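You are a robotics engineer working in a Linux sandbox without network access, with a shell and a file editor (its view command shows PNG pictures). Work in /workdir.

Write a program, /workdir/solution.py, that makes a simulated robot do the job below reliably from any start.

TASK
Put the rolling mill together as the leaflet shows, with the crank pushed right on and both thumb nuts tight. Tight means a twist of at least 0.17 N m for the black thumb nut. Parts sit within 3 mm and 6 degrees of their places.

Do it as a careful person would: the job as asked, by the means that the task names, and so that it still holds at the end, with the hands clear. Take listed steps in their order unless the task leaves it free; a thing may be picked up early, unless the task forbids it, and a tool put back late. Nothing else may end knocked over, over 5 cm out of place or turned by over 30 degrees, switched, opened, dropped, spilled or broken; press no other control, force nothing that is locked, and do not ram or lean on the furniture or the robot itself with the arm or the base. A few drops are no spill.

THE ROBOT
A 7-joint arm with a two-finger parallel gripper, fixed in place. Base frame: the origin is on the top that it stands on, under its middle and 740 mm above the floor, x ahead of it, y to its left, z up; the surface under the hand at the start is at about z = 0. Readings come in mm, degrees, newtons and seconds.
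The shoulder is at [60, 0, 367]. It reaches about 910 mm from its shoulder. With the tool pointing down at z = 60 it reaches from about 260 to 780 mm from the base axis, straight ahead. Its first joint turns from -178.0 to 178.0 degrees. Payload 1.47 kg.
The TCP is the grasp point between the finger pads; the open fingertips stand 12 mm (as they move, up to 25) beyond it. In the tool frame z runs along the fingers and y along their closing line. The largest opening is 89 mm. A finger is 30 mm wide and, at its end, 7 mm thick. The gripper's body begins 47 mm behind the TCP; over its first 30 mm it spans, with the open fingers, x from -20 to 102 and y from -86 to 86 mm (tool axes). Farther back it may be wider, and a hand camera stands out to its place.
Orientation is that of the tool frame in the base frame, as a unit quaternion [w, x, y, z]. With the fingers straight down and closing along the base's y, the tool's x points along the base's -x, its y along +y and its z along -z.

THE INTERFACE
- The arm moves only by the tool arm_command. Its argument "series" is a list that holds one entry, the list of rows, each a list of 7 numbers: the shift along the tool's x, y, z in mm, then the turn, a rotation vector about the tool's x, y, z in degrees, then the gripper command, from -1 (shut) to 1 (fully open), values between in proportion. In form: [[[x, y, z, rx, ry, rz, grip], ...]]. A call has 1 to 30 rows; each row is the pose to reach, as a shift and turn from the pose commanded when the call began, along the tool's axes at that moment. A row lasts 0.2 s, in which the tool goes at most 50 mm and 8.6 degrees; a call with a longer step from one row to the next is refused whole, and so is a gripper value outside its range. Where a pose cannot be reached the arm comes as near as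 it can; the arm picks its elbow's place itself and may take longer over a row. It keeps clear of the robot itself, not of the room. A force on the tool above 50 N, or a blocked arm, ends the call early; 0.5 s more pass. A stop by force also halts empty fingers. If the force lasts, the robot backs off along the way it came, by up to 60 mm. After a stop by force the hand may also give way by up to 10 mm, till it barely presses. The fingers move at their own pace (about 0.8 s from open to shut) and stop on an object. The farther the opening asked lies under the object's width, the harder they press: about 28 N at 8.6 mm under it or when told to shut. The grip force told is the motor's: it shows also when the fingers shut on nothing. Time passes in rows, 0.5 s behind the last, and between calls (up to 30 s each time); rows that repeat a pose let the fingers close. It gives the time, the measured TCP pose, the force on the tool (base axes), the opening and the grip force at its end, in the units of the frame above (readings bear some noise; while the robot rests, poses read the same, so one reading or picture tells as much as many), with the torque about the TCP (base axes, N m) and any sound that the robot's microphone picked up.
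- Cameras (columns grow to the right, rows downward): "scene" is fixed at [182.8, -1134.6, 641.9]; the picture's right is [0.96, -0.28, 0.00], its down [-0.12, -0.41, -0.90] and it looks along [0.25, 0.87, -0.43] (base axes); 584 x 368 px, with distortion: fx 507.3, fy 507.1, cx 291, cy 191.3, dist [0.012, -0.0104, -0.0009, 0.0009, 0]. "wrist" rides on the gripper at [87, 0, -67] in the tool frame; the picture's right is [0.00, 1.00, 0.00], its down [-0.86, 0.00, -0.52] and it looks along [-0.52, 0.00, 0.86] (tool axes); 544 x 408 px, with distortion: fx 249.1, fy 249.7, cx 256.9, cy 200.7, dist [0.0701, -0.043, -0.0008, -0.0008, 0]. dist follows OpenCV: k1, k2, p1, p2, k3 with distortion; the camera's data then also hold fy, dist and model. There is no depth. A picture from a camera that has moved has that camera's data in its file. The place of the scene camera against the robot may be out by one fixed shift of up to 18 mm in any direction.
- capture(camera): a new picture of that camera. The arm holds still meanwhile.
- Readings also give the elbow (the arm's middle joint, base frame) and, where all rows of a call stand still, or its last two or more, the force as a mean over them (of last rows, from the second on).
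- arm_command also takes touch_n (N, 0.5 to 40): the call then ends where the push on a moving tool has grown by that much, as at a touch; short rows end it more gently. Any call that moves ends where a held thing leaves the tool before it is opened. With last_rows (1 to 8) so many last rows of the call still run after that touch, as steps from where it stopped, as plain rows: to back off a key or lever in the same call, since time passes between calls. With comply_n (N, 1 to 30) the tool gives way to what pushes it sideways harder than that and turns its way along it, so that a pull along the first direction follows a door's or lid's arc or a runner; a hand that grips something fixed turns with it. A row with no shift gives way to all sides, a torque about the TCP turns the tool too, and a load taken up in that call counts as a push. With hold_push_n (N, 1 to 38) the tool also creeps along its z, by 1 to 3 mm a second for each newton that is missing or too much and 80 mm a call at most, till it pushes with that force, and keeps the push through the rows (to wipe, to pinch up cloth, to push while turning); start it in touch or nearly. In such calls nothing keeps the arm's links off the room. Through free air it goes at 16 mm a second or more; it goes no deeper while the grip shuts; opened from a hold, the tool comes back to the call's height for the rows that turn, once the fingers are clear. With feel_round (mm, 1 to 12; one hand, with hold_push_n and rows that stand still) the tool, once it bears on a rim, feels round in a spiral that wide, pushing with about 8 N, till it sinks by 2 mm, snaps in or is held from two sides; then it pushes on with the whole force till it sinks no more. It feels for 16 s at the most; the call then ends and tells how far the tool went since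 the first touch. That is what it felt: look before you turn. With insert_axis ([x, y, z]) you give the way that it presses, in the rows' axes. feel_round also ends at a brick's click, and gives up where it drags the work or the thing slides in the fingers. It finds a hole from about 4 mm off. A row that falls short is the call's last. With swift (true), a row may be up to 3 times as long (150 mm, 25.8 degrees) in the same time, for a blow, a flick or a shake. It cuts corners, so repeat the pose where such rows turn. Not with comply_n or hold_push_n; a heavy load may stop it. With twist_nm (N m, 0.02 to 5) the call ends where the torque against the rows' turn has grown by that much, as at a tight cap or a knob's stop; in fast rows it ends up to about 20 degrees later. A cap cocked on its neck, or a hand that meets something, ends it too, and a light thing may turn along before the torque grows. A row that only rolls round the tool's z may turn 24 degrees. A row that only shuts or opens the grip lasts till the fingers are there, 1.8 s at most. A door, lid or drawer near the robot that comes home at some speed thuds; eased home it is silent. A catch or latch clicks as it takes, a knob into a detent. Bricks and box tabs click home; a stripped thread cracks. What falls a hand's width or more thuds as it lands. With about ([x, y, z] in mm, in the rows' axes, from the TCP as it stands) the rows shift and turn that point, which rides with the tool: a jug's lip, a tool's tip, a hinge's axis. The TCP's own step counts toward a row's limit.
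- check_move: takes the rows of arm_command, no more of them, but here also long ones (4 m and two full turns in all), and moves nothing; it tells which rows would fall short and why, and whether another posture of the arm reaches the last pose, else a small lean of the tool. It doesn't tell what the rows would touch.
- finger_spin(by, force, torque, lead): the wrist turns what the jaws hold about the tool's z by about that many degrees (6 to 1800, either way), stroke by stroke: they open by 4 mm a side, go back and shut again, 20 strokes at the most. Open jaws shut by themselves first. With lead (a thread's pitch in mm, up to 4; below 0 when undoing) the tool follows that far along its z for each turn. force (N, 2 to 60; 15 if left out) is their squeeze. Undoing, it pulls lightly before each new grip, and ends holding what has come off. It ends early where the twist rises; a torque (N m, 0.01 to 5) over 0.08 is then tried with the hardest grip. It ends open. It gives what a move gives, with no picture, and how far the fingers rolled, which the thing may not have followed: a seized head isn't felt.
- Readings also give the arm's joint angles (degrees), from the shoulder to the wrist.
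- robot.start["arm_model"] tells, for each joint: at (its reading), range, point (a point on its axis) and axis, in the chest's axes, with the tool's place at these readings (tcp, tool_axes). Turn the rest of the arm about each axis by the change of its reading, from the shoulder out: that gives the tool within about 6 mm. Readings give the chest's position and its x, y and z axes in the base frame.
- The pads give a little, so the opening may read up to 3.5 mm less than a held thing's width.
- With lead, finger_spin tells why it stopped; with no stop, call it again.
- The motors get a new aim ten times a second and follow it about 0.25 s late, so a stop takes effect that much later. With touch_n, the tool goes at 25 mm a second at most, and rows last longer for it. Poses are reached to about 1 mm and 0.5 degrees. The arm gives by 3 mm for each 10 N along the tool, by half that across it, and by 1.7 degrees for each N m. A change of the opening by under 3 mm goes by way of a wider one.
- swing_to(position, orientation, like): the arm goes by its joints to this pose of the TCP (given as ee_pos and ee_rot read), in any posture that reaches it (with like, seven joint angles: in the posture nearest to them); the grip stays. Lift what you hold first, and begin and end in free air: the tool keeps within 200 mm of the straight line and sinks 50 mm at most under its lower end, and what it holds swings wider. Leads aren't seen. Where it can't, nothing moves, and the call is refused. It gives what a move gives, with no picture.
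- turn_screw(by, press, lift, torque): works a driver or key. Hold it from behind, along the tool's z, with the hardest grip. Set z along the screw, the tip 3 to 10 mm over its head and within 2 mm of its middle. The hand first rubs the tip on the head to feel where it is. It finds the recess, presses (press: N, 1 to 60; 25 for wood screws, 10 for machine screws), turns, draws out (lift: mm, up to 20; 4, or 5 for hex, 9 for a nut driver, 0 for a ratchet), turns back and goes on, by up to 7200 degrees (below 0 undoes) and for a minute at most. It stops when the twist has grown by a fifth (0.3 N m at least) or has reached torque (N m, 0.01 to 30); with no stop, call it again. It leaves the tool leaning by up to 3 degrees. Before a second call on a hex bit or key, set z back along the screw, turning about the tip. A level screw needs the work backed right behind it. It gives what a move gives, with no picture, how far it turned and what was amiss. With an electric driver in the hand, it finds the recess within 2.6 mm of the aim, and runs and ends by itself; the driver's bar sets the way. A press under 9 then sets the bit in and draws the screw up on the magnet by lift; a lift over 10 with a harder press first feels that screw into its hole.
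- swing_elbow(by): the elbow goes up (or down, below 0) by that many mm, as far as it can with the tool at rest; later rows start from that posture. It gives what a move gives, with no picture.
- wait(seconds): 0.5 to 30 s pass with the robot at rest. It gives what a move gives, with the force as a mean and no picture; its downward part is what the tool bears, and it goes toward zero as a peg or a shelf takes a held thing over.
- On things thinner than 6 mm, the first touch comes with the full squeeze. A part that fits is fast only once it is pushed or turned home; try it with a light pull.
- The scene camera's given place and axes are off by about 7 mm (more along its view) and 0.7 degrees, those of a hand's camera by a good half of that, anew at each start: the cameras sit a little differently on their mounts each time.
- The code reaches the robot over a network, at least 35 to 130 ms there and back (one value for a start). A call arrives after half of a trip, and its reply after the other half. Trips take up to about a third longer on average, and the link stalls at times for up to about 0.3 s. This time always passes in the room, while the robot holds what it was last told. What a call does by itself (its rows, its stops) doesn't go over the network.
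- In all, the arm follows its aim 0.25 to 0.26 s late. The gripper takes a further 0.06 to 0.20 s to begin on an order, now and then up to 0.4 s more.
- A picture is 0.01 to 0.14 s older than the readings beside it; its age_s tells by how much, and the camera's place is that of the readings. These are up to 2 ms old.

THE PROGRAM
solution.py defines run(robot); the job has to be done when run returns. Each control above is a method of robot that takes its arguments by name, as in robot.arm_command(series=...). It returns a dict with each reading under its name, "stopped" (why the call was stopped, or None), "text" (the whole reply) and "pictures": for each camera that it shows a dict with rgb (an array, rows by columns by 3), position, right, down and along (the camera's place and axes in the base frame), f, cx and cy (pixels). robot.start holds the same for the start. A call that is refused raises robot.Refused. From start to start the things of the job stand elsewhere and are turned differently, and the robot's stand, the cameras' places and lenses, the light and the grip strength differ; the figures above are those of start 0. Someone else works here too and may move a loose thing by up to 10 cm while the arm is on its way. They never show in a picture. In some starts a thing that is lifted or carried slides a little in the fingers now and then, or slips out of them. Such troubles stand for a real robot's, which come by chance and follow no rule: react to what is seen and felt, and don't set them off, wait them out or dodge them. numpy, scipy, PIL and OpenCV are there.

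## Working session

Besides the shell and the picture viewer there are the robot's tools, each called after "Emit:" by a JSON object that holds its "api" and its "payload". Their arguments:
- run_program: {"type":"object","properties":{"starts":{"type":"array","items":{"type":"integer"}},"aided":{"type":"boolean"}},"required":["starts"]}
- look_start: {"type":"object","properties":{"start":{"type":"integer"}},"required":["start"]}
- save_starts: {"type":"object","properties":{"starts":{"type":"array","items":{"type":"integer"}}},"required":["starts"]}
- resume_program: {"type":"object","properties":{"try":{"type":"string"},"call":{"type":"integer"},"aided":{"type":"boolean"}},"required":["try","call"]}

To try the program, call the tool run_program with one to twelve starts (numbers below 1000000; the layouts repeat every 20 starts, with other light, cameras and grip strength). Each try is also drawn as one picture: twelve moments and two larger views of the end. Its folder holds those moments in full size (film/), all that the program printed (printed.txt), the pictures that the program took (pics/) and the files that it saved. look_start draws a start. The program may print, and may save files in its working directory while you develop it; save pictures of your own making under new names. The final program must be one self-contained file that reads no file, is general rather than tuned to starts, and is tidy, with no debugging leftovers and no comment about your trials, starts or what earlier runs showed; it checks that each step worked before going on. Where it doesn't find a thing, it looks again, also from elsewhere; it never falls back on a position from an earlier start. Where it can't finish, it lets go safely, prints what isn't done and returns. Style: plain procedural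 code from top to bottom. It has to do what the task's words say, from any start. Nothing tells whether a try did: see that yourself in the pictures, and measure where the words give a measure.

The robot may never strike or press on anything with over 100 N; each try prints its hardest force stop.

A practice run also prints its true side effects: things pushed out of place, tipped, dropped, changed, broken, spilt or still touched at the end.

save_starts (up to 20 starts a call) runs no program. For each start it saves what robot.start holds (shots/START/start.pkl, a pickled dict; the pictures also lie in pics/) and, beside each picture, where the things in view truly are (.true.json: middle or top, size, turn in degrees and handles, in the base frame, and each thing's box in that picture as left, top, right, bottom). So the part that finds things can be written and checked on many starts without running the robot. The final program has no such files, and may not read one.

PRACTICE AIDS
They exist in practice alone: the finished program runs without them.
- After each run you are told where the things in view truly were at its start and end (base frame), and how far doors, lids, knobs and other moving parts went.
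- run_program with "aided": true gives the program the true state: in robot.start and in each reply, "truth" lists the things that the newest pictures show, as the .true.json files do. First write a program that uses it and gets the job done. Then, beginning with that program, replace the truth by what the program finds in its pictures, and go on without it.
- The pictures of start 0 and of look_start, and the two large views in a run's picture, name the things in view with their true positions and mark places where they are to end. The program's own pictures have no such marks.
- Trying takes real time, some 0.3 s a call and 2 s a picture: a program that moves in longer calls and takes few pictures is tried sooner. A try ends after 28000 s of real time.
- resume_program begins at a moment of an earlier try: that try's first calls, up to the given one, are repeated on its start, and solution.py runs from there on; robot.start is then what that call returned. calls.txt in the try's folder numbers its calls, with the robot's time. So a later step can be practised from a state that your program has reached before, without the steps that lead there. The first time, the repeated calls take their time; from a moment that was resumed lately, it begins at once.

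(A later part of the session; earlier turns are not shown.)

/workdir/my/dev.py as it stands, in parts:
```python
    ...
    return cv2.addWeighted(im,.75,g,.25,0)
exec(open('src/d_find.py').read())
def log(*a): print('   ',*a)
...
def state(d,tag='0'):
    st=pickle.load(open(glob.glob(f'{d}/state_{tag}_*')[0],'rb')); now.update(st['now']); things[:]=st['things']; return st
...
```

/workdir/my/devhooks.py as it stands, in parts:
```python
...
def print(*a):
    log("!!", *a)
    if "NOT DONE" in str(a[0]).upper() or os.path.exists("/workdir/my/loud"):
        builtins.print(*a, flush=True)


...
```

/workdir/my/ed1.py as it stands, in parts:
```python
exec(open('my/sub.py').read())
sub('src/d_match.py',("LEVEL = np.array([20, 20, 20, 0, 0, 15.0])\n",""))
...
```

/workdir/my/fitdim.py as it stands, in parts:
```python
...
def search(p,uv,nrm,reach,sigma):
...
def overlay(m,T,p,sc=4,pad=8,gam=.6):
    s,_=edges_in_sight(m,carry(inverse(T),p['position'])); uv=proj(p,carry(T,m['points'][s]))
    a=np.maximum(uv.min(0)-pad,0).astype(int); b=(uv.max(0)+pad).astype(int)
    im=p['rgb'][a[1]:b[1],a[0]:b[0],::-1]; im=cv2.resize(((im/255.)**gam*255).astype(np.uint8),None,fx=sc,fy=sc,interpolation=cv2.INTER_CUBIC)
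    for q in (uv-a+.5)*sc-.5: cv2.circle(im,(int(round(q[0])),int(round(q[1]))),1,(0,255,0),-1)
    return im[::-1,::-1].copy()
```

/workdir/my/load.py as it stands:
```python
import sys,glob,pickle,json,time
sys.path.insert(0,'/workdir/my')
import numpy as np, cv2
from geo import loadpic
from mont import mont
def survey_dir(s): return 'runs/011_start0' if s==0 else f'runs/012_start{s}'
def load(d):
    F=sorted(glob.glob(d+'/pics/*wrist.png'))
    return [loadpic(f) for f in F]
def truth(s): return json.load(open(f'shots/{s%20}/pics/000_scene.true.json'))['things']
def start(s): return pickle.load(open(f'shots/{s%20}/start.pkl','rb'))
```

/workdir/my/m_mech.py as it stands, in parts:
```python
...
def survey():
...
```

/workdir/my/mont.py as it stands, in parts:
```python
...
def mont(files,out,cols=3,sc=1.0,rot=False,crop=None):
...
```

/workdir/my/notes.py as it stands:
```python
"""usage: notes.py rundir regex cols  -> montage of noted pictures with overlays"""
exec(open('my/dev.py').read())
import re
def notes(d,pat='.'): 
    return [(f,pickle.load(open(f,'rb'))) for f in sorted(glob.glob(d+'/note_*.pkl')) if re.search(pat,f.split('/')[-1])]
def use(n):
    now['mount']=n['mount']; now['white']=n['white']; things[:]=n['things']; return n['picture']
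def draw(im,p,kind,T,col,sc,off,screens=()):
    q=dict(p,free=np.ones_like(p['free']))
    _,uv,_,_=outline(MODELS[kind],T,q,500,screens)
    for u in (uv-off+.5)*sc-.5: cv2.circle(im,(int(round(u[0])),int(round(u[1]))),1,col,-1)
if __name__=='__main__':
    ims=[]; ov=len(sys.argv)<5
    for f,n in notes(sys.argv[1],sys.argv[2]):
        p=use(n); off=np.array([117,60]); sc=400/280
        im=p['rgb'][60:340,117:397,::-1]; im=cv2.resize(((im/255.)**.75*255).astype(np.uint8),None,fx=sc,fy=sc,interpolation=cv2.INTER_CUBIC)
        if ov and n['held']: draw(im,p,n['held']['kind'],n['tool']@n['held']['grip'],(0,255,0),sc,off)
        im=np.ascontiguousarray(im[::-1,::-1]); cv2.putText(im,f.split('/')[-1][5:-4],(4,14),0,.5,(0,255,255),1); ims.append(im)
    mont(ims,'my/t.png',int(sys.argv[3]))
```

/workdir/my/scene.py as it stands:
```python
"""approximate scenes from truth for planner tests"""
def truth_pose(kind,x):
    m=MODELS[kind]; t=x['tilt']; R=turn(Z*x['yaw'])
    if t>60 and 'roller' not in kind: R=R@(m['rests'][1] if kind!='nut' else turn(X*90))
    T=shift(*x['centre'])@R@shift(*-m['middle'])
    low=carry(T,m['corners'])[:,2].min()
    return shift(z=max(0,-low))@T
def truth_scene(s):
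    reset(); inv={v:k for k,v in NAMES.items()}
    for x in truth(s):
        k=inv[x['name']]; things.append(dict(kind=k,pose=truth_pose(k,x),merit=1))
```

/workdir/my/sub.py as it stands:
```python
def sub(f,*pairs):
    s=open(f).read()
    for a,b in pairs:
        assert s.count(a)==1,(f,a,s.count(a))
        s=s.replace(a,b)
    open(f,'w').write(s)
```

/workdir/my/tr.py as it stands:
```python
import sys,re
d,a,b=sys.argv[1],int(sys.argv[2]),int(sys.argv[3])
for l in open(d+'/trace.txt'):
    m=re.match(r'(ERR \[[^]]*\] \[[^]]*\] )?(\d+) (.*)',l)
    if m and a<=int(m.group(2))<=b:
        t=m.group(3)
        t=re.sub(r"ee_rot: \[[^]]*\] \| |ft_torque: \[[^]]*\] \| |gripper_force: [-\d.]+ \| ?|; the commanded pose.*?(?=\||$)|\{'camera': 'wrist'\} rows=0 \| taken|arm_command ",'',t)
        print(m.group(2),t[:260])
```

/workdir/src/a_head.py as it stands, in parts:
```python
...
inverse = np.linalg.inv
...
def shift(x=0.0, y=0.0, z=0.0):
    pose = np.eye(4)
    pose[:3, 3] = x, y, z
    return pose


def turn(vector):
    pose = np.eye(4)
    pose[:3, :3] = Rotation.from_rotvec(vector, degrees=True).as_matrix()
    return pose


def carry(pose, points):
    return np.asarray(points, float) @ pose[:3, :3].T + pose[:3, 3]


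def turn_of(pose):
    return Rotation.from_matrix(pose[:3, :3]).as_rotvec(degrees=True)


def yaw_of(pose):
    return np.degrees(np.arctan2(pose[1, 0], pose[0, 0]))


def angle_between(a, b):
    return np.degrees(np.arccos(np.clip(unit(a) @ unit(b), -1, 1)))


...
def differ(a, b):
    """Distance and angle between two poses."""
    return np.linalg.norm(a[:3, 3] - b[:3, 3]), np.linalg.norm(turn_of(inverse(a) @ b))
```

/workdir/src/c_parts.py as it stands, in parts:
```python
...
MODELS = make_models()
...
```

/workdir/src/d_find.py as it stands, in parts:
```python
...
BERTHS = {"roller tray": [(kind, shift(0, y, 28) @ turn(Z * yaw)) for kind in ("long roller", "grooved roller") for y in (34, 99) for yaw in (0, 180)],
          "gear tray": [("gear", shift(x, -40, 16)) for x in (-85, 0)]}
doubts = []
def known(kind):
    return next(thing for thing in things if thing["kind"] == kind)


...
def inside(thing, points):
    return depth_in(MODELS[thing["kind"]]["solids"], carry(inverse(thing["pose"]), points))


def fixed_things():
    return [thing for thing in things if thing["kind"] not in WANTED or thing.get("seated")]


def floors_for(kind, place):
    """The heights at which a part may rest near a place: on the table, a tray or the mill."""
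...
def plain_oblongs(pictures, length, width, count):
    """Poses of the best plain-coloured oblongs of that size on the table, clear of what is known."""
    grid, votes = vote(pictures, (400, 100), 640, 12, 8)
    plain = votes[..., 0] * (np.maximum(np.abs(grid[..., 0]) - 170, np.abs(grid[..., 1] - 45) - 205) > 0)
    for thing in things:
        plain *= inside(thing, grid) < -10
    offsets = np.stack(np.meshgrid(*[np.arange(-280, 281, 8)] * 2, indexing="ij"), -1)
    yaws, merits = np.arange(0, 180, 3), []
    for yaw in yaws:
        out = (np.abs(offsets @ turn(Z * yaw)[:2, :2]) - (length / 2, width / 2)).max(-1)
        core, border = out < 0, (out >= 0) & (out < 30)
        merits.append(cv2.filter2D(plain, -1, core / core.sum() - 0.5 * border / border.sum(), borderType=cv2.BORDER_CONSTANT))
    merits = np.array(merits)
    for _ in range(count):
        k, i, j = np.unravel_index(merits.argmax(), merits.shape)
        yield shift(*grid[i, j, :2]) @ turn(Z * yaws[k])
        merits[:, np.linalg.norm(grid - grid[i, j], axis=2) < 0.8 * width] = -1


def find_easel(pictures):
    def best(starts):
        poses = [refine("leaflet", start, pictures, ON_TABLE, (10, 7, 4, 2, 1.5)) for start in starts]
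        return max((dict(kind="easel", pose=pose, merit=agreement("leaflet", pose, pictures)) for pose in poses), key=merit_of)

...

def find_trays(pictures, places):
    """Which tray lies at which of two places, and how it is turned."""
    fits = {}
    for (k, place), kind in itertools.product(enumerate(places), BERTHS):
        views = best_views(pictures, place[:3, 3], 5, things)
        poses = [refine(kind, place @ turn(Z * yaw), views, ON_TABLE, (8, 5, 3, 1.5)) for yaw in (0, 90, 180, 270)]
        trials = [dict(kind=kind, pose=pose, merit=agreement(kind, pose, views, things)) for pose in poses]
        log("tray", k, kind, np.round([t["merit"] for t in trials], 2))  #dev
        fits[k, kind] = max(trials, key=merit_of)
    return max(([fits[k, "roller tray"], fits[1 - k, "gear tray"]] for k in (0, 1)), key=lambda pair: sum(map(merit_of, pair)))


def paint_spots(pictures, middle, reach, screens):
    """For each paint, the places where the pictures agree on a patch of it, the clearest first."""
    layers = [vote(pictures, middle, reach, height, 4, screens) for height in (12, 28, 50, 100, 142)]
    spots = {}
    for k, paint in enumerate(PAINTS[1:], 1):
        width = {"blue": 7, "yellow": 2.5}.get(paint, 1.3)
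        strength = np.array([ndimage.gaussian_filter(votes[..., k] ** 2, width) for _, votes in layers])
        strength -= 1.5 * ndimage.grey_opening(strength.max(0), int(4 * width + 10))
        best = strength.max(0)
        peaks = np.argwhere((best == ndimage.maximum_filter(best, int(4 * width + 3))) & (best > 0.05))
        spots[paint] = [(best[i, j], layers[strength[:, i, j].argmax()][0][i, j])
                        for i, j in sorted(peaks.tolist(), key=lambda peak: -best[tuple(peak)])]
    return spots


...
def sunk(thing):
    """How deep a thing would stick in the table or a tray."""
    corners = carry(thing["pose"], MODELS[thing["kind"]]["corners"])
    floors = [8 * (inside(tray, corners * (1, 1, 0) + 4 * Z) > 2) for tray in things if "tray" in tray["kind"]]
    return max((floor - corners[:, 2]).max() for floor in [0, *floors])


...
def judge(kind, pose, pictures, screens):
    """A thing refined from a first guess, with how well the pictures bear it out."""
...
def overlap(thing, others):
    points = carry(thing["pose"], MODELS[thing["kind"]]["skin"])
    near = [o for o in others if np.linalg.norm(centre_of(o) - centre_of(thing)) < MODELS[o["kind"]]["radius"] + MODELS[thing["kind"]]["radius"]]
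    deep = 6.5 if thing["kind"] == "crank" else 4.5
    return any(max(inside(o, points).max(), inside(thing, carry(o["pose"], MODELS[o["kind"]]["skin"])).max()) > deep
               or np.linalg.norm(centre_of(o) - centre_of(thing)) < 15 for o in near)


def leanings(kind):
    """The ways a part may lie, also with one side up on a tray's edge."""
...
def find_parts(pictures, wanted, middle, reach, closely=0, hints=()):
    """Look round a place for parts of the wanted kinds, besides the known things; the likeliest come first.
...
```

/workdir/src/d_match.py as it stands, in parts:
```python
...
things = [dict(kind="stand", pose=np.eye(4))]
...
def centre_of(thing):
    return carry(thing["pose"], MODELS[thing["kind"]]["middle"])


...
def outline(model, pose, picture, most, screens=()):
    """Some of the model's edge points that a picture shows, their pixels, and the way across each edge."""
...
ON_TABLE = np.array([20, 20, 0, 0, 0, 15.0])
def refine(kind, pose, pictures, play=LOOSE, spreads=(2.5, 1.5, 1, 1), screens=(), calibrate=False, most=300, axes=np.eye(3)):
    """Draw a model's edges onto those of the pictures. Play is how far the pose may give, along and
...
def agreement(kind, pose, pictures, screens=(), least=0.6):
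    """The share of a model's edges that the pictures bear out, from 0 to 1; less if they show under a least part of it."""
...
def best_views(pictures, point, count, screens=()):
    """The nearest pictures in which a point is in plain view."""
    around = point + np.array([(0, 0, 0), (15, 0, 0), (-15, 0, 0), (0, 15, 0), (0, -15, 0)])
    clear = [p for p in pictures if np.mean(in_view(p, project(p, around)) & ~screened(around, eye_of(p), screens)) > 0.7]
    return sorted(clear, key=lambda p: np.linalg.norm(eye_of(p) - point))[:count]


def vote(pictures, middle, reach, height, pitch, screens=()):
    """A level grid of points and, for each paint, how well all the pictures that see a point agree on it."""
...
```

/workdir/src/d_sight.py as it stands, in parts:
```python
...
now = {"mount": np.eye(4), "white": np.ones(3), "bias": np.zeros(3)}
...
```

View /workdir/my/t.png

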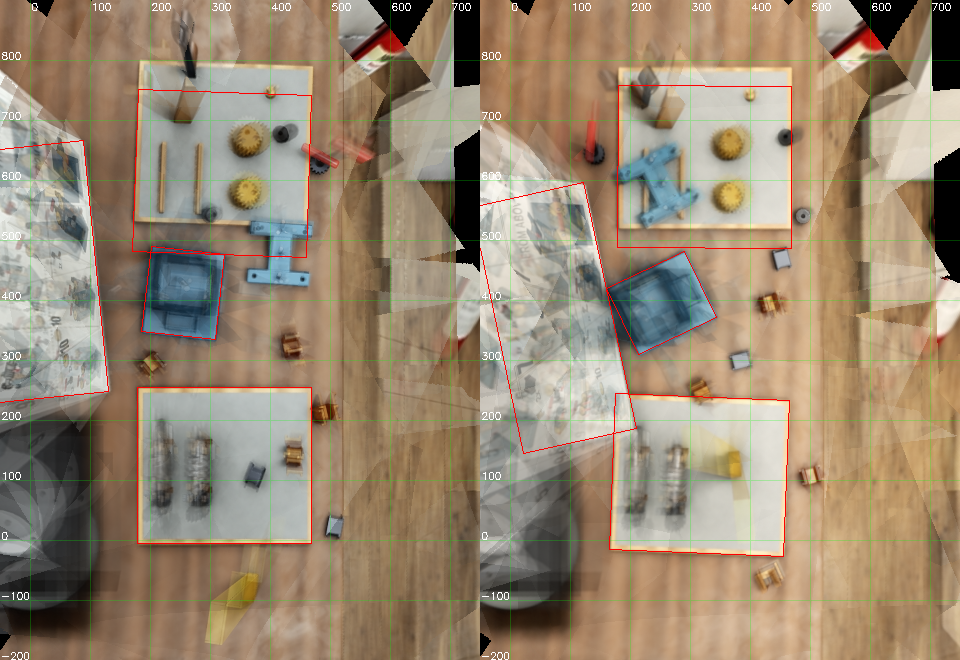

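```bash
cd /workdir && export OMP_NUM_THREADS=1 OPENBLAS_NUM_THREADS=1 && cat > my/ed8.py <<'EOF'
exec(open('my/sub.py').read())
sub('src/d_find.py',('''    grid, votes = vote(pictures, (400, 100), 640, 12, 8)
    plain''','''    grid, votes = vote(pictures, centre_of(known("frame")), 600, 12, 8)
    plain'''))
EOF
python3 my/ed8.py; cat > my/w11.py <<'EOF'
exec(open('my/dev.py').read())
def log(*a): pass
for d in sys.argv[1:]:
    v=pickle.load(open(d+'/survey.pkl','rb')); P=v['pictures']; st=pickle.load(open(glob.glob(d+'/state_0_*')[0],'rb')); now.update(st['now'])
    now['mount']=v['mount']; now['white']=v['white']; old=v['things']; things[:]=old[:2]; t0=time.time()
    S=P[:8]
    print(d,'oblongs',[(p[:2,3].round().tolist(),round(yaw_of(p))) for p in plain_oblongs(S,420,190,3)])
    things.append(find_easel(S)); t1=time.time()
    places=list(plain_oblongs(P[:12],276,250,2)); things.extend(find_trays(P,places))
    print('   ',[(t['kind'][:4],t['pose'][:2,3].round().tolist(),round(yaw_of(t['pose'])),round(float(t['merit']),2),round(float(o['merit']),2),round(differ(t['pose'],o['pose'])[0])) for t,o in zip(things[2:],old[2:])],f'{t1-t0:.1f} {time.time()-t1:.1f}s')
EOF
python3 my/w11.py runs/028_start5[24] runs/028_start4[89]
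```

```text
runs/028_start52 oblongs [([15.0, 460.0], 96), ([-113.0, 564.0], 18), ([351.0, 100.0], 153)]
    [('ease', [109.0, 457.0], 96, 0.79, 0.77, 0), ('roll', [324.0, 125.0], 90, 0.68, 0.69, 0), ('gear', [320.0, 611.0], 88, 0.33, 0.33, 0)] 2.6 1.5s
runs/028_start54 oblongs [([61.0, 443.0], 102), ([-259.0, 131.0], 90), ([-139.0, 539.0], 21)]
    [('ease', [167.0, 391.0], 102, 0.51, 0.51, 1), ('roll', [316.0, 109.0], 88, 0.58, 0.58, 0), ('gear', [325.0, 655.0], 90, 0.56, 0.23, 34)] 3.0 2.0s
runs/028_start48 oblongs [([320.0, 329.0], 48), ([376.0, -71.0], 3), ([376.0, 529.0], 96)]
    [('ease', [351.0, 228.0], 48, 0.7, 0.73, 0), ('roll', [284.0, -106.0], 45, 0.65, 0.64, 0), ('gear', [654.0, 271.0], 45, 0.65, 0.65, 0)] 4.6 1.9s
runs/028_start49 oblongs [([331.0, 256.0], 45), ([403.0, 392.0], 87), ([379.0, -168.0], 132)]
    [('ease', [361.0, 162.0], 44, 0.75, 0.77, 0), ('roll', [318.0, -143.0], 45, 0.59, 0.59, 0), ('gear', [693.0, 233.0], 45, 0.65, 0.65, 0)] 4.4 1.6s
```

```bash
cd /workdir && export OMP_NUM_THREADS=1 OPENBLAS_NUM_THREADS=1 && cat > my/w9.py <<'EOF'
exec(open('my/dev.py').read())
ims=[]
for d in ('runs/028_start52','runs/028_start54'):
    v=pickle.load(open(d+'/survey.pkl','rb')); P=v['pictures']; things[:]=v['things']; st=pickle.load(open(glob.glob(d+'/state_0_*')[0],'rb')); now.update(st['now'])
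    now['mount']=v['mount']; now['white']=v['white']
    for S in (P[:8],P[:12]):
        grid,votes=vote(S,centre_of(known('frame')),600,12,8)
        ims.append(cv2.resize(np.dstack([(votes[...,0].T[::-1]*255).astype(np.uint8)]*3),(380,380),interpolation=cv2.INTER_NEAREST))
    for k in (6,7):
        p=P[k]; im=p['rgb'][...,::-1].copy(); _,uv,_,_=outline(MODELS['leaflet'],known('easel')['pose'],p,400)
        for q in uv: cv2.circle(im,tuple(q.round().astype(int).tolist()),1,(0,0,255),-1)
        ims.append(cv2.resize(im,(380,285)))
mont(ims,'my/t.png',4)
EOF
python3 my/w9.py; sed -n 40,60p src/c_parts.py
```

```text
    """Each kind of thing with its paint, the ways it may lie, and the turn about z that leaves it alike."""
    on_x, on_y, over = [turn(Y * 90 * a) for a in BOTH], [turn(X * 90 * a) for a in BOTH], turn(X * 180)
    stand = [box(-140, 140, -130, 220, 70, 100), rod("z", 0, 0, [(0, 125), (70, 125)], 12), rod("z", 60, 0, [(100, 64), (420, 64)], 12),
             rod("z", -100, 165, [(100, 40), (700, 40)], 12)]
    easel = loft([oblong(-210, 210, 0, 193, 0), oblong(-210, 210, 0, 193, 4), oblong(-210, 210, 150, 156, 270)])
    cradles = [box(35.5 * a, 44.5 * a, y + 6.5 * b, y + 13.5 * b, 8, 30) for a in BOTH for b in BOTH for y in (35, 100)]
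    rests = [box(-120, -5, y - 4, y + 4, 8, 16) for y in (40, 100)] + [rod("z", x, y, [(8, 9), (16, 9)], 12)
                                                                       for x, y in ((85, -75), (0, -40), (-85, -40))]
    rests += [box(29, 41, 56, 84, 8, 80), rod("x", 70, 66.6, [(41, 5), (67, 5)], 12), rod("z", 85, -75, [(16, 3), (24, 3)], 12)]
    lands = [(-27, -20.5), (-14.5, -9.8), (-5.2, 0.1), (3.2, 7.3), (9.8, 27)]
    guard = [box(-9.25, -6.95, -22, 22, 0, 108), box(-6.95, 9.25, -19.7, 19.7, 105.7, 107.85)]
    guard += [box(-6.95, 9.25, 19.7 * b, 22 * b, 0, 108) for b in BOTH]
    plate = [box(-29, 29, -18, 18, 0, 10)] + [box(29 * a, 51 * a, -51, 51, 0, 10) for a in BOTH]
    plate += [rod("z", x, 0, [(10, 3.9), (23.5, 3.9)], 12) for x in (-40, 0, 40)]
    plate_holes = [rod("z", 40 * a, 40 * b, [(0, 3.5), (10, 3.5)], 12) for a in BOTH for b in BOTH]
    tee = [rod("x", 0, 46.1, [(-27.9, 6), (27.9, 6)], 16), rod("z", 0, 0, [(10, 7.2), (42, 7.2)], 12)]
    crank = [rod("x", 0, 0, [(-12.35, 11), (12.35, 11)]), box(-5.5, 1.5, -5.4, 5.4, -47, -9),
             rod("x", 0, -39.7, [(1.5, 6.9), (36.5, 6.9)], 12)]
    bores = [rod("x", 0, 0, [(0, 6.3), (12.35 * a, 6.3)], 12) for a in BOTH]
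    nut = [rod("z", 0, 0, [(5.5, 12.2), (15, 12.2)]), rod("z", 0, 0, [(0, 5.5), (5.5, 5.5)], 12)]
    return {
```

View /workdir/my/t.png

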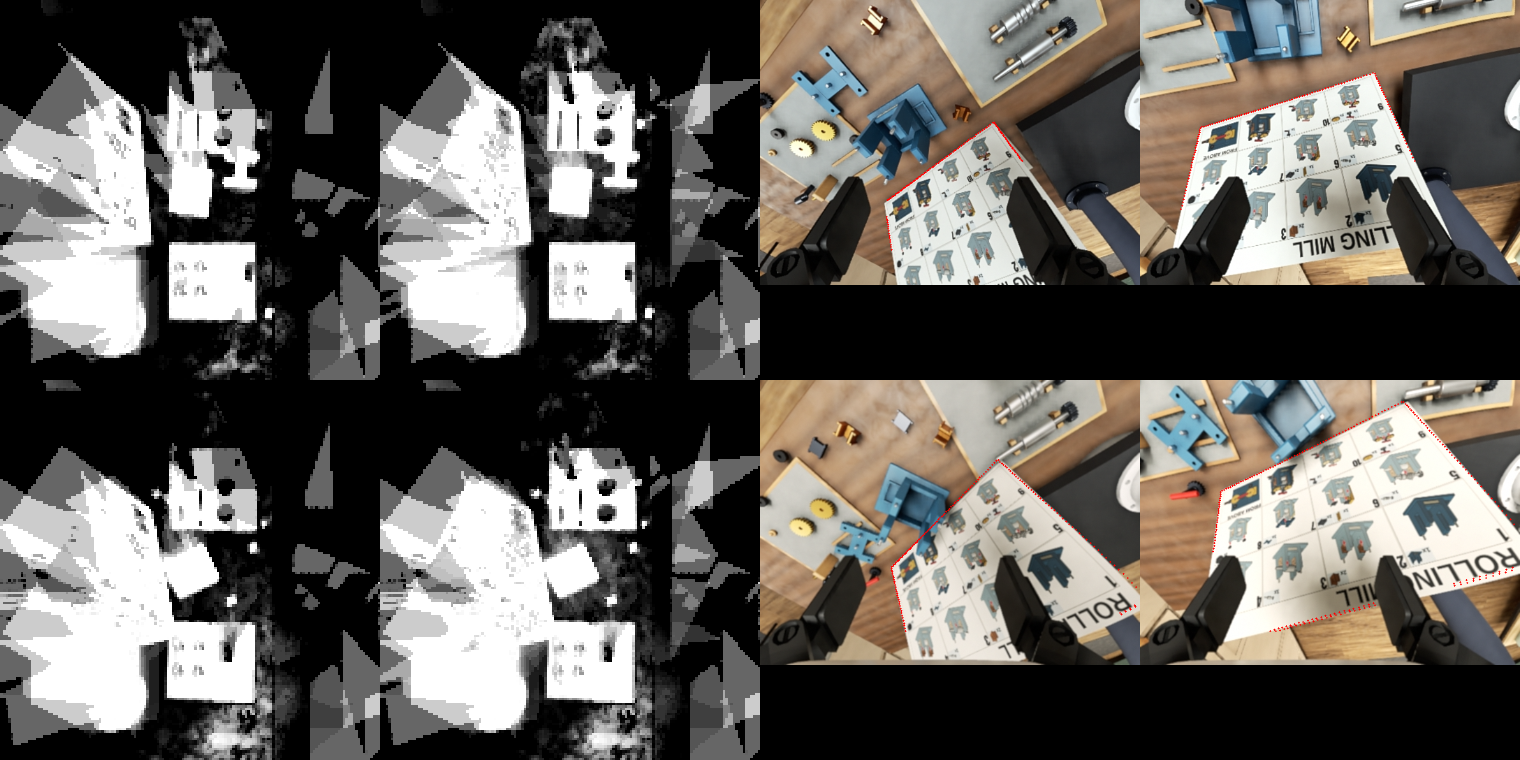

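```bash
cd /workdir && export OMP_NUM_THREADS=1 OPENBLAS_NUM_THREADS=1 && cat > my/w9.py <<'EOF'
exec(open('my/dev.py').read())
ims=[]
for d in ('runs/028_start52','runs/028_start54'):
    v=pickle.load(open(d+'/survey.pkl','rb')); P=v['pictures']; things[:]=v['things']; st=pickle.load(open(glob.glob(d+'/state_0_*')[0],'rb')); now.update(st['now'])
    now['mount']=v['mount']; now['white']=v['white']; e=known('easel')['pose']; res=[]
    for z in (0,20,40,60,80):
        for y in (0,20,40):
            p=refine('leaflet',e@shift(0,y,z),P,np.array([30,30,30,10,10,10.]),(10,7,4,2,1.5,1)); res.append((agreement('leaflet',p,P),p))
    m,p=max(res,key=lambda r:r[0]); print(d,m,(inverse(e)@p)[:3,3].round(1),turn_of(inverse(e)@p).round(1),p[:3,3].round())
for k in (0,4,5,10,12):
    q=P[k]; im=q['rgb'][...,::-1].copy(); _,uv,_,_=outline(MODELS['leaflet'],p,q,400)
    for u in uv: cv2.circle(im,tuple(u.round().astype(int).tolist()),1,(0,0,255),-1)
    ims.append(cv2.resize(im,(480,360)))
ims.append(cv2.resize(cv2.imread('shots/14/pics/000_scene.png'),(571,360))[:,:480])
mont(ims,'my/t.png',3)
EOF
python3 my/w9.py
```

```text
runs/028_start52 0.8420811761541633 [-0.   0.2  1.1] [0.2 0.  0.2] [109. 457.   1.]
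runs/028_start54 0.7641206762533551 [-3.5  0.1  6.3] [-0.4  1.2 -0.5] [167. 387.   6.]
```

View /workdir/my/t.png

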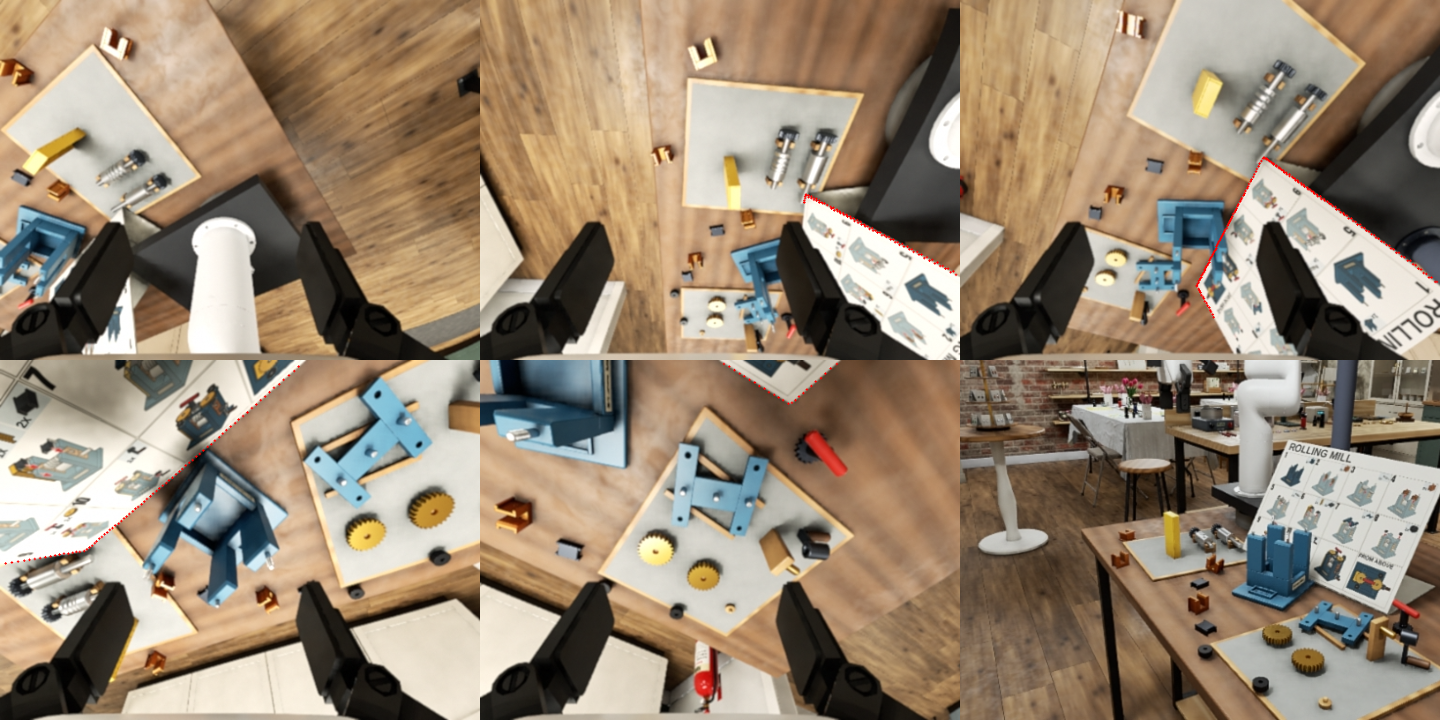

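```bash
cd /workdir && export OMP_NUM_THREADS=1 OPENBLAS_NUM_THREADS=1 && cat > my/ed8.py <<'EOF'
exec(open('my/sub.py').read())
s=open('src/d_find.py').read()
a=s.index('def find_trays'); b=s.index('def paint_spots')
s=s[:a]+'''def fit_tray(kind, place, pictures, offsets):
    views = best_views(pictures, place[:3, 3], 5, things)
    starts = [place @ shift(x, y) @ turn(Z * yaw) for x in offsets for y in offsets for yaw in (0, 90, 180, 270)]
    poses = [refine(kind, start, views, ON_TABLE, (8, 5, 3, 1.5)) for start in starts]
    return max((dict(kind=kind, pose=pose, merit=agreement(kind, pose, views, things)) for pose in poses), key=merit_of)


def find_trays(pictures, places):
    """Which tray lies at which of two places, and how it is turned."""
    for offsets in ([0], range(-50, 51, 25)):
        pairs = [[fit_tray(kind, place, pictures, offsets) for kind, place in zip(BERTHS, order)] for order in (places, places[::-1])]
        trays = max(pairs, key=lambda pair: sum(map(merit_of, pair)))
        if min(map(merit_of, trays)) > 0.45:
            break
    return trays


'''+s[b:]
open('src/d_find.py','w').write(s)
EOF
python3 my/ed8.py; python3 my/w11.py runs/028_start5[24] | grep -v oblongs; ls runs/028_start49 | grep -E "note_05[3-7]"; python3 my/tr.py runs/028_start49 536 552 | cut -c1-150; grep -c heard runs/028_start49/trace.txt
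```

```text
    [('ease', [109.0, 457.0], 96, 0.79, 0.77, 0), ('roll', [324.0, 125.0], 90, 0.68, 0.69, 0), ('gear', [322.0, 662.0], 88, 0.66, 0.33, 51)] 2.9 27.2s
    [('ease', [167.0, 391.0], 102, 0.51, 0.51, 1), ('roll', [316.0, 109.0], 88, 0.58, 0.58, 0), ('gear', [325.0, 655.0], 90, 0.55, 0.23, 33)] 2.7 1.2s
note_0530_closed.pkl
note_0534_hover.pkl
note_0539_after.pkl
note_0543_before.pkl
note_0552_examine.pkl
note_0552_examine2.pkl
note_0564_hunt.pkl
note_0572_examine.pkl
note_0572_examine2.pkl
536 {'touch_n': 8} rows=14 | clock: 1154.3 | ee_pos: [466.9, 83.5, 180.2] | ft_force: [-0.2, -0.3, 0.3] | finger_gap: 14.8 | joint angles: [9.6, 4.0, 
537 {} rows=1 | clock: 1155.7 | ee_pos: [467.7, 84.0, 180.0] | ft_force: [-0.1, 0.6, -0.5] | mean force: [-0.49, -0.49, 0.34] | finger_gap: 33.2 | joi
538 {} rows=5 | clock: 1157.2 | ee_pos: [464.3, 83.0, 256.7] | ft_force: [-0.7, 0.3, -0.6] | finger_gap: 33.2 | joint angles: [9.5, -5.6, 2.2, 135.5, 
539 capture 
540 {} rows=1 | clock: 1160.0 | ee_pos: [464.7, 83.0, 256.7] | ft_force: [0.3, -0.3, 0.2] | mean force: [0.0, 0.15, 0.1] | finger_gap: 39.9 | joint an
541 swing_to {'position': [700.541380712136, 272.4788679334427, 189.6813841085319], 'orientation': [np.float64(0.09659179640382039), np.float64(0.9452
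542 {} rows=2 | clock: 1163.6 | ee_pos: [721.5, 283.4, 138.8] | ft_force: [0.0, -0.1, 0.5] | finger_gap: 39.9 | joint angles: [30.4, 50.6, -6.0, 81.2,
543 capture 
544 {} rows=1 | clock: 1164.5 | ee_pos: [721.3, 283.4, 139.0] | ft_force: [0.9, -0.4, -0.2] | mean force: [0.13, 0.34, -0.13] | finger_gap: 39.9 | joi
545 {} rows=2 | clock: 1166.2 | ee_pos: [701.2, 274.5, 188.3] | ft_force: [0.1, -1.3, 0.2] | finger_gap: 88.8 | joint angles: [28.8, 41.8, -3.4, 86.8,
546 swing_to {'position': [709.3355557356798, 211.5910902303176, 189.80407256066104], 'orientation': [np.float64(-0.17106588528863748), np.float64(0.8
547 {} rows=2 | clock: 1170.4 | ee_pos: [707.5, 209.0, 97.9] | ft_force: [0.4, 0.7, -0.7] | finger_gap: 88.8 | joint angles: [-5.5, 51.5, 20.8, 96.0, 
548 capture 
549 {} rows=2 | clock: 1171.8 | ee_pos: [709.1, 210.0, 188.0] | ft_force: [0.6, 0.6, -0.1] | finger_gap: 88.8 | joint angles: [3.1, 37.3, 14.7, 100.5,
550 swing_to {'position': [682.0830278592996, 275.4623066994366, 189.7277529793203], 'orientation': [np.float64(0.08610753760532491), np.float64(0.330
551 {} rows=2 | clock: 1175.4 | ee_pos: [727.8, 298.0, 125.9] | ft_force: [-0.4, -0.2, -0.8] | finger_gap: 88.8 | joint angles: [29.0, 65.1, -2.0, 51.
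552 capture 
0
```

```bash
cd /workdir && export OMP_NUM_THREADS=1 OPENBLAS_NUM_THREADS=1 && python3 my/notes.py runs/028_start49 'note_05[4-6]' 3
```

```text
(no output)
```

View /workdir/my/t.png

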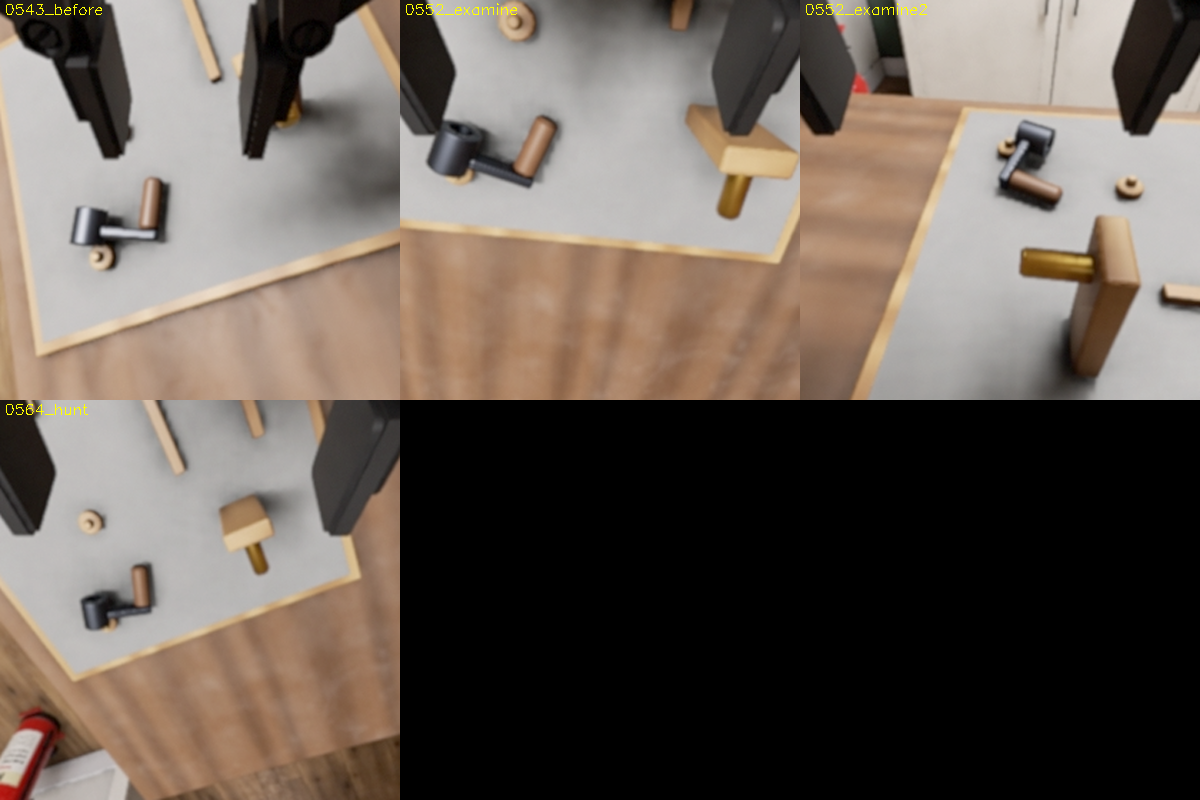

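```bash
cd /workdir && export OMP_NUM_THREADS=1 OPENBLAS_NUM_THREADS=1 && cat > my/w9.py <<'EOF'
exec(open('my/notes.py').read().split("if __name__")[0])
d='runs/028_start49'; state(d,'15'); ims=[]
for tag in ('0552','0572'):
    N=notes(d,tag); V=[use(n) for f,n in N]
    doubts[:]=[]
    place=np.array([780,212,21.]) if tag=='0572' else np.array([759,272,37.])
    screens=[t for t in fixed_things() if 'tray' not in t['kind']]
    print([(round(float(s),2),p.round().tolist()) for s,p in paint_spots(V,place,120,screens)['dark'][:6]])
    F=find_parts(V,['crank'],place,120,3)
    print(tag,[(round(float(t['merit']),2),round(float(t['edges']),2),round(float(t['paint']),2),centre_of(t).round().tolist(),round(angle_between(t['pose'][:3,2],Z))) for t in F])
    res=search('crank',np.array([785,200,20.]),V,leanings('crank'),floors_for('crank',np.array([785,200,20.])),27,2.25)
    G=[judge('crank',p,V,screens) for s,p in res[:6]]
    print([(round(float(s),2),round(float(t['merit']),2),round(float(t['edges']),2),round(float(t['paint']),2),centre_of(t).round().tolist(),round(angle_between(t['pose'][:3,2],Z)),overlap(t,things)) for (s,_),t in zip(res,G)])
    g=max(G,key=merit_of)
    ims+=[overlay('crank',g['pose'],v,300) for v in V]
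print(MODELS['crank']['core'].mean(0),MODELS['crank']['radius'],[r[2,:3].round(2) for r in MODELS['crank']['rests']])
mont(ims,'my/t.png',4)
EOF
python3 my/w9.py; sed -n '/^def make_model/,/^def /p' src/b_solid.py
```

```text
[(0.8, [783.0, 216.0, 28.0]), (0.3, [663.0, 316.0, 50.0]), (0.25, [715.0, 284.0, 100.0]), (0.21, [879.0, 264.0, 100.0]), (0.21, [739.0, 324.0, 142.0]), (0.19, [807.0, 184.0, 12.0])]
0552 [(0.39, 0.41, 0.72, [784.0, 209.0, 17.0], 97)]
[(0.4, 0.48, 0.48, 0.88, [780.0, 216.0, 20.0], 72, False), (0.39, 0.48, 0.48, 0.79, [779.0, 216.0, 20.0], 90, True), (0.33, 0.24, 0.44, 0.86, [786.0, 214.0, 13.0], 93, True), (0.31, 0.41, 0.41, 0.78, [777.0, 214.0, 27.0], 113, True), (0.31, 0.31, 0.42, 0.85, [780.0, 216.0, 20.0], 97, True), (0.29, 0.12, 0.3, 0.0, [780.0, 221.0, 23.0], 108, False)]
[(0.76, [788.0, 208.0, 28.0]), (0.2, [840.0, 228.0, 12.0]), (0.18, [724.0, 264.0, 100.0]), (0.16, [848.0, 132.0, 100.0]), (0.16, [756.0, 176.0, 100.0]), (0.16, [748.0, 228.0, 12.0])]
0572 [(0.31, 0.31, 0.45, [762.0, 230.0, 40.0], 23)]
[(0.49, 0.4, 0.5, 0.9, [784.0, 215.0, 14.0], 78, True), (0.44, 0.21, 0.35, 0.86, [785.0, 214.0, 13.0], 96, True), (0.4, 0.3, 0.44, 0.92, [781.0, 213.0, 13.0], 97, True), (0.37, 0.4, 0.4, 0.92, [780.0, 210.0, 25.0], 91, True), (0.35, 0.33, 0.33, 0.91, [780.0, 210.0, 24.0], 111, True), (0.29, 0.36, 0.36, 0.92, [804.0, 221.0, 24.0], 81, True)]
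[ 1.11022302e-16 -3.51570624e-16  7.86407976e-17] 37.915440456362894 [array([0., 0., 1.]), array([ 0.  ,  0.99, -0.1 ]), array([ 0.  , -0.99, -0.1 ]), array([0.98, 0.  , 0.17])]
def make_model(solids, holes=(), shown=None, spacing=1.5, paint=None, painted=1, period=360, falls=()):
    """Solids with points along their open edges, or along those of finer solids that are shown in their stead.
    Holes give only the rim at their far end."""
    shown = shown or solids
    rims = [h["edges"][len(h["corners"]) // 2:len(h["corners"])] for h in holes]
    edges = np.vstack([s["edges"] for s in shown] + rims)
    smooth = np.concatenate([s["smooth"] for s in shown] + [np.zeros(len(r), bool) for r in rims])
    counts = np.maximum(1, np.round(np.linalg.norm(edges[:, 1] - edges[:, 0], axis=1) / spacing)).astype(int)
    index = np.repeat(np.arange(len(edges)), counts)
    share = np.concatenate([(np.arange(c) + 0.5) / c for c in counts])
    start, end, left, right = edges[index].transpose(1, 0, 2)
    points = start + (end - start) * share[:, None]
    tangents = unit(end - start)
    is_rim = index >= len(edges) - sum(map(len, rims))
    left = np.where(is_rim[:, None], right, left)
    around = [points + 0.1 * (np.cos(a) * left + np.sin(a) * np.cross(tangents, left))
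              for a in (np.arange(16) + 0.5) * np.pi / 8]
    filled = sum(depth_in(shown, ring) > 0 for ring in around)
    keep = is_rim | np.where(smooth[index], filled <= 8, (filled != 8) & (filled < 15))
    corners = np.vstack([s["corners"] for s in solids])
    middle = (corners.min(0) + corners.max(0)) / 2
    skin = np.vstack([corners, points[keep & (depth_in(solids, points) > -0.1)]])
    skin = skin[np.sort(np.unique(np.round(skin / (2.5 * spacing)), axis=0, return_index=True)[1])]
    core = np.vstack([(s["corners"] + s["corners"].mean(0)) / 2 for s in solids[:painted]])
    return dict(solids=solids, shown=shown, points=points[keep], tangents=tangents[keep], left=left[keep], right=right[keep],
                smooth=smooth[index][keep], corners=corners, skin=skin, middle=middle, half=corners.max(0) - middle,
                radius=np.linalg.norm(corners - middle, axis=1).max(), sights={}, core=core,
                paint=paint, period=period, rests=[np.eye(4), *falls])


def edges_in_sight(model, eye):
```

View /workdir/my/t.png

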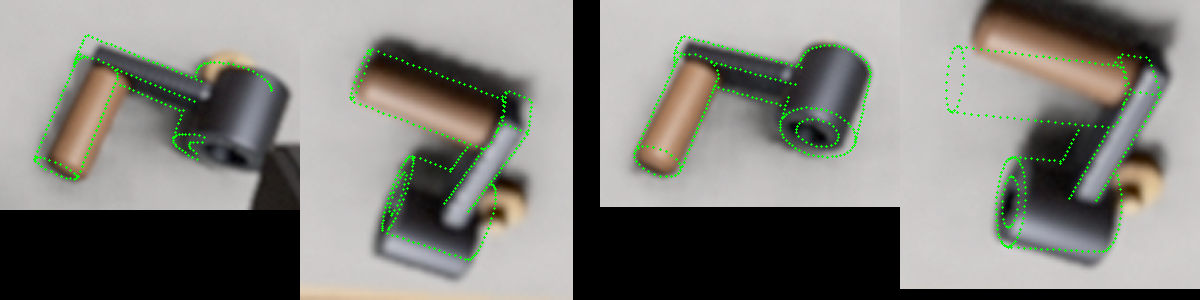

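```bash
cd /workdir && export OMP_NUM_THREADS=1 OPENBLAS_NUM_THREADS=1 && cat > my/w9.py <<'EOF'
exec(open('my/notes.py').read().split("if __name__")[0])
d='runs/028_start49'; state(d,'15'); ims=[]
rng=np.random.default_rng(0)
for tag in ('0552','0572'):
    N=notes(d,tag); V=[use(n) for f,n in N]
    doubts[:]=[]
    screens=[t for t in fixed_things() if 'tray' not in t['kind']]
    res=search('crank',np.array([785,200,20.]),V,leanings('crank'),floors_for('crank',np.array([785,200,20.])),27,2.25)
    p=res[0][1]; best=(0,p); mid=shift(*MODELS['crank']['middle']); t0=time.time()
    for it in range(120):
        q=best[1]@mid@shift(*rng.normal(0,4,3))@turn(rng.normal(0,10,3))@inverse(mid)
        q=refine('crank',q,V,spreads=(5,3,2,1.5,1),screens=screens); m=agreement('crank',q,V,screens)
        if m>best[0]+.005: best=m,q; print(it,round(m,2),end='; ')
    g=dict(kind='crank',pose=best[1]); print(time.time()-t0,centre_of(g).round(),best[1][2,:3].round(2),overlap(g,things),sunk(g),carry(best[1],MODELS['crank']['corners'])[:,2].min(), inside(known('gear tray'),carry(best[1],MODELS['crank']['skin'])).max())
    ims+=[overlay('crank',g['pose'],v,300) for v in V]
mont(ims,'my/t.png',4)
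EOF
python3 my/w9.py
```

```text
0 0.5; 10 0.53; 75 0.55; 77 0.57; 91 0.58; 3.2719099521636963 [780. 212.  22.] [-0.04 -0.98  0.22] True -1.5059974564118264 9.505997456411826 -1.505997456411814
0 0.45; 4 0.49; 15 0.53; 18 0.54; 79 0.55; 3.4977121353149414 [781. 212.  21.] [-0.04 -0.97  0.23] True -0.5475250766811293 8.54752507668113 -0.5475250766811168
```

View /workdir/my/t.png

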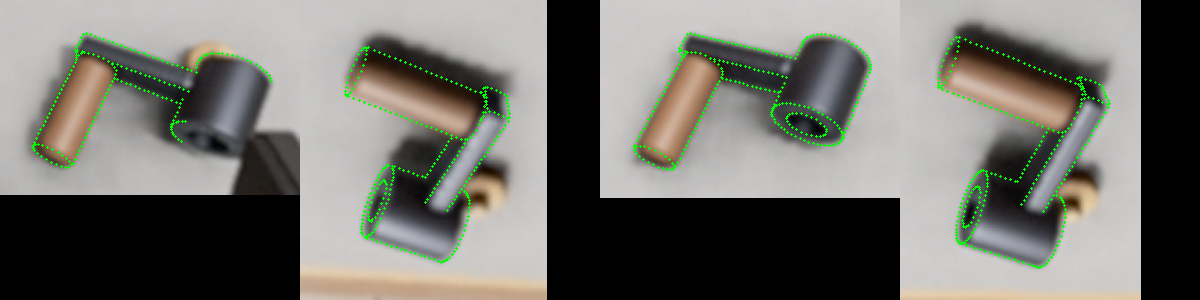

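```bash
cd /workdir && export OMP_NUM_THREADS=1 OPENBLAS_NUM_THREADS=1 && cat >> my/w9.py <<'EOF'
print(g['pose'][:3,3].round(1),[(o['kind'],centre_of(o).round().tolist()) for o in things if overlap(g,[o])])
T=known('gear tray'); S=carry(T['pose'],MODELS['gear tray']['skin']); dd=inside(g,S); print(S[dd>0].round(1),dd[dd>0].round(1), carry(T['pose'],np.array([85,-75,24.])))
mont([overlay('gear tray',T['pose'],v,1.1) for v in V],'my/t.png',2)
EOF
python3 my/w9.py | tail -12
```

```text
0 0.5; 10 0.53; 75 0.55; 77 0.57; 91 0.58; 3.8974249362945557 [780. 212.  22.] [-0.04 -0.98  0.22] True -1.5059974564118264 9.505997456411826 -1.505997456411814
0 0.45; 4 0.49; 15 0.53; 18 0.54; 79 0.55; 4.016305685043335 [781. 212.  21.] [-0.04 -0.97  0.23] True -0.5475250766811293 8.54752507668113 -0.5475250766811168
[798.2 200.5  25.9] [('nut', [800.0, 198.0, 16.0])]
[] [] [806.61999226 239.73070623  24.        ]
```

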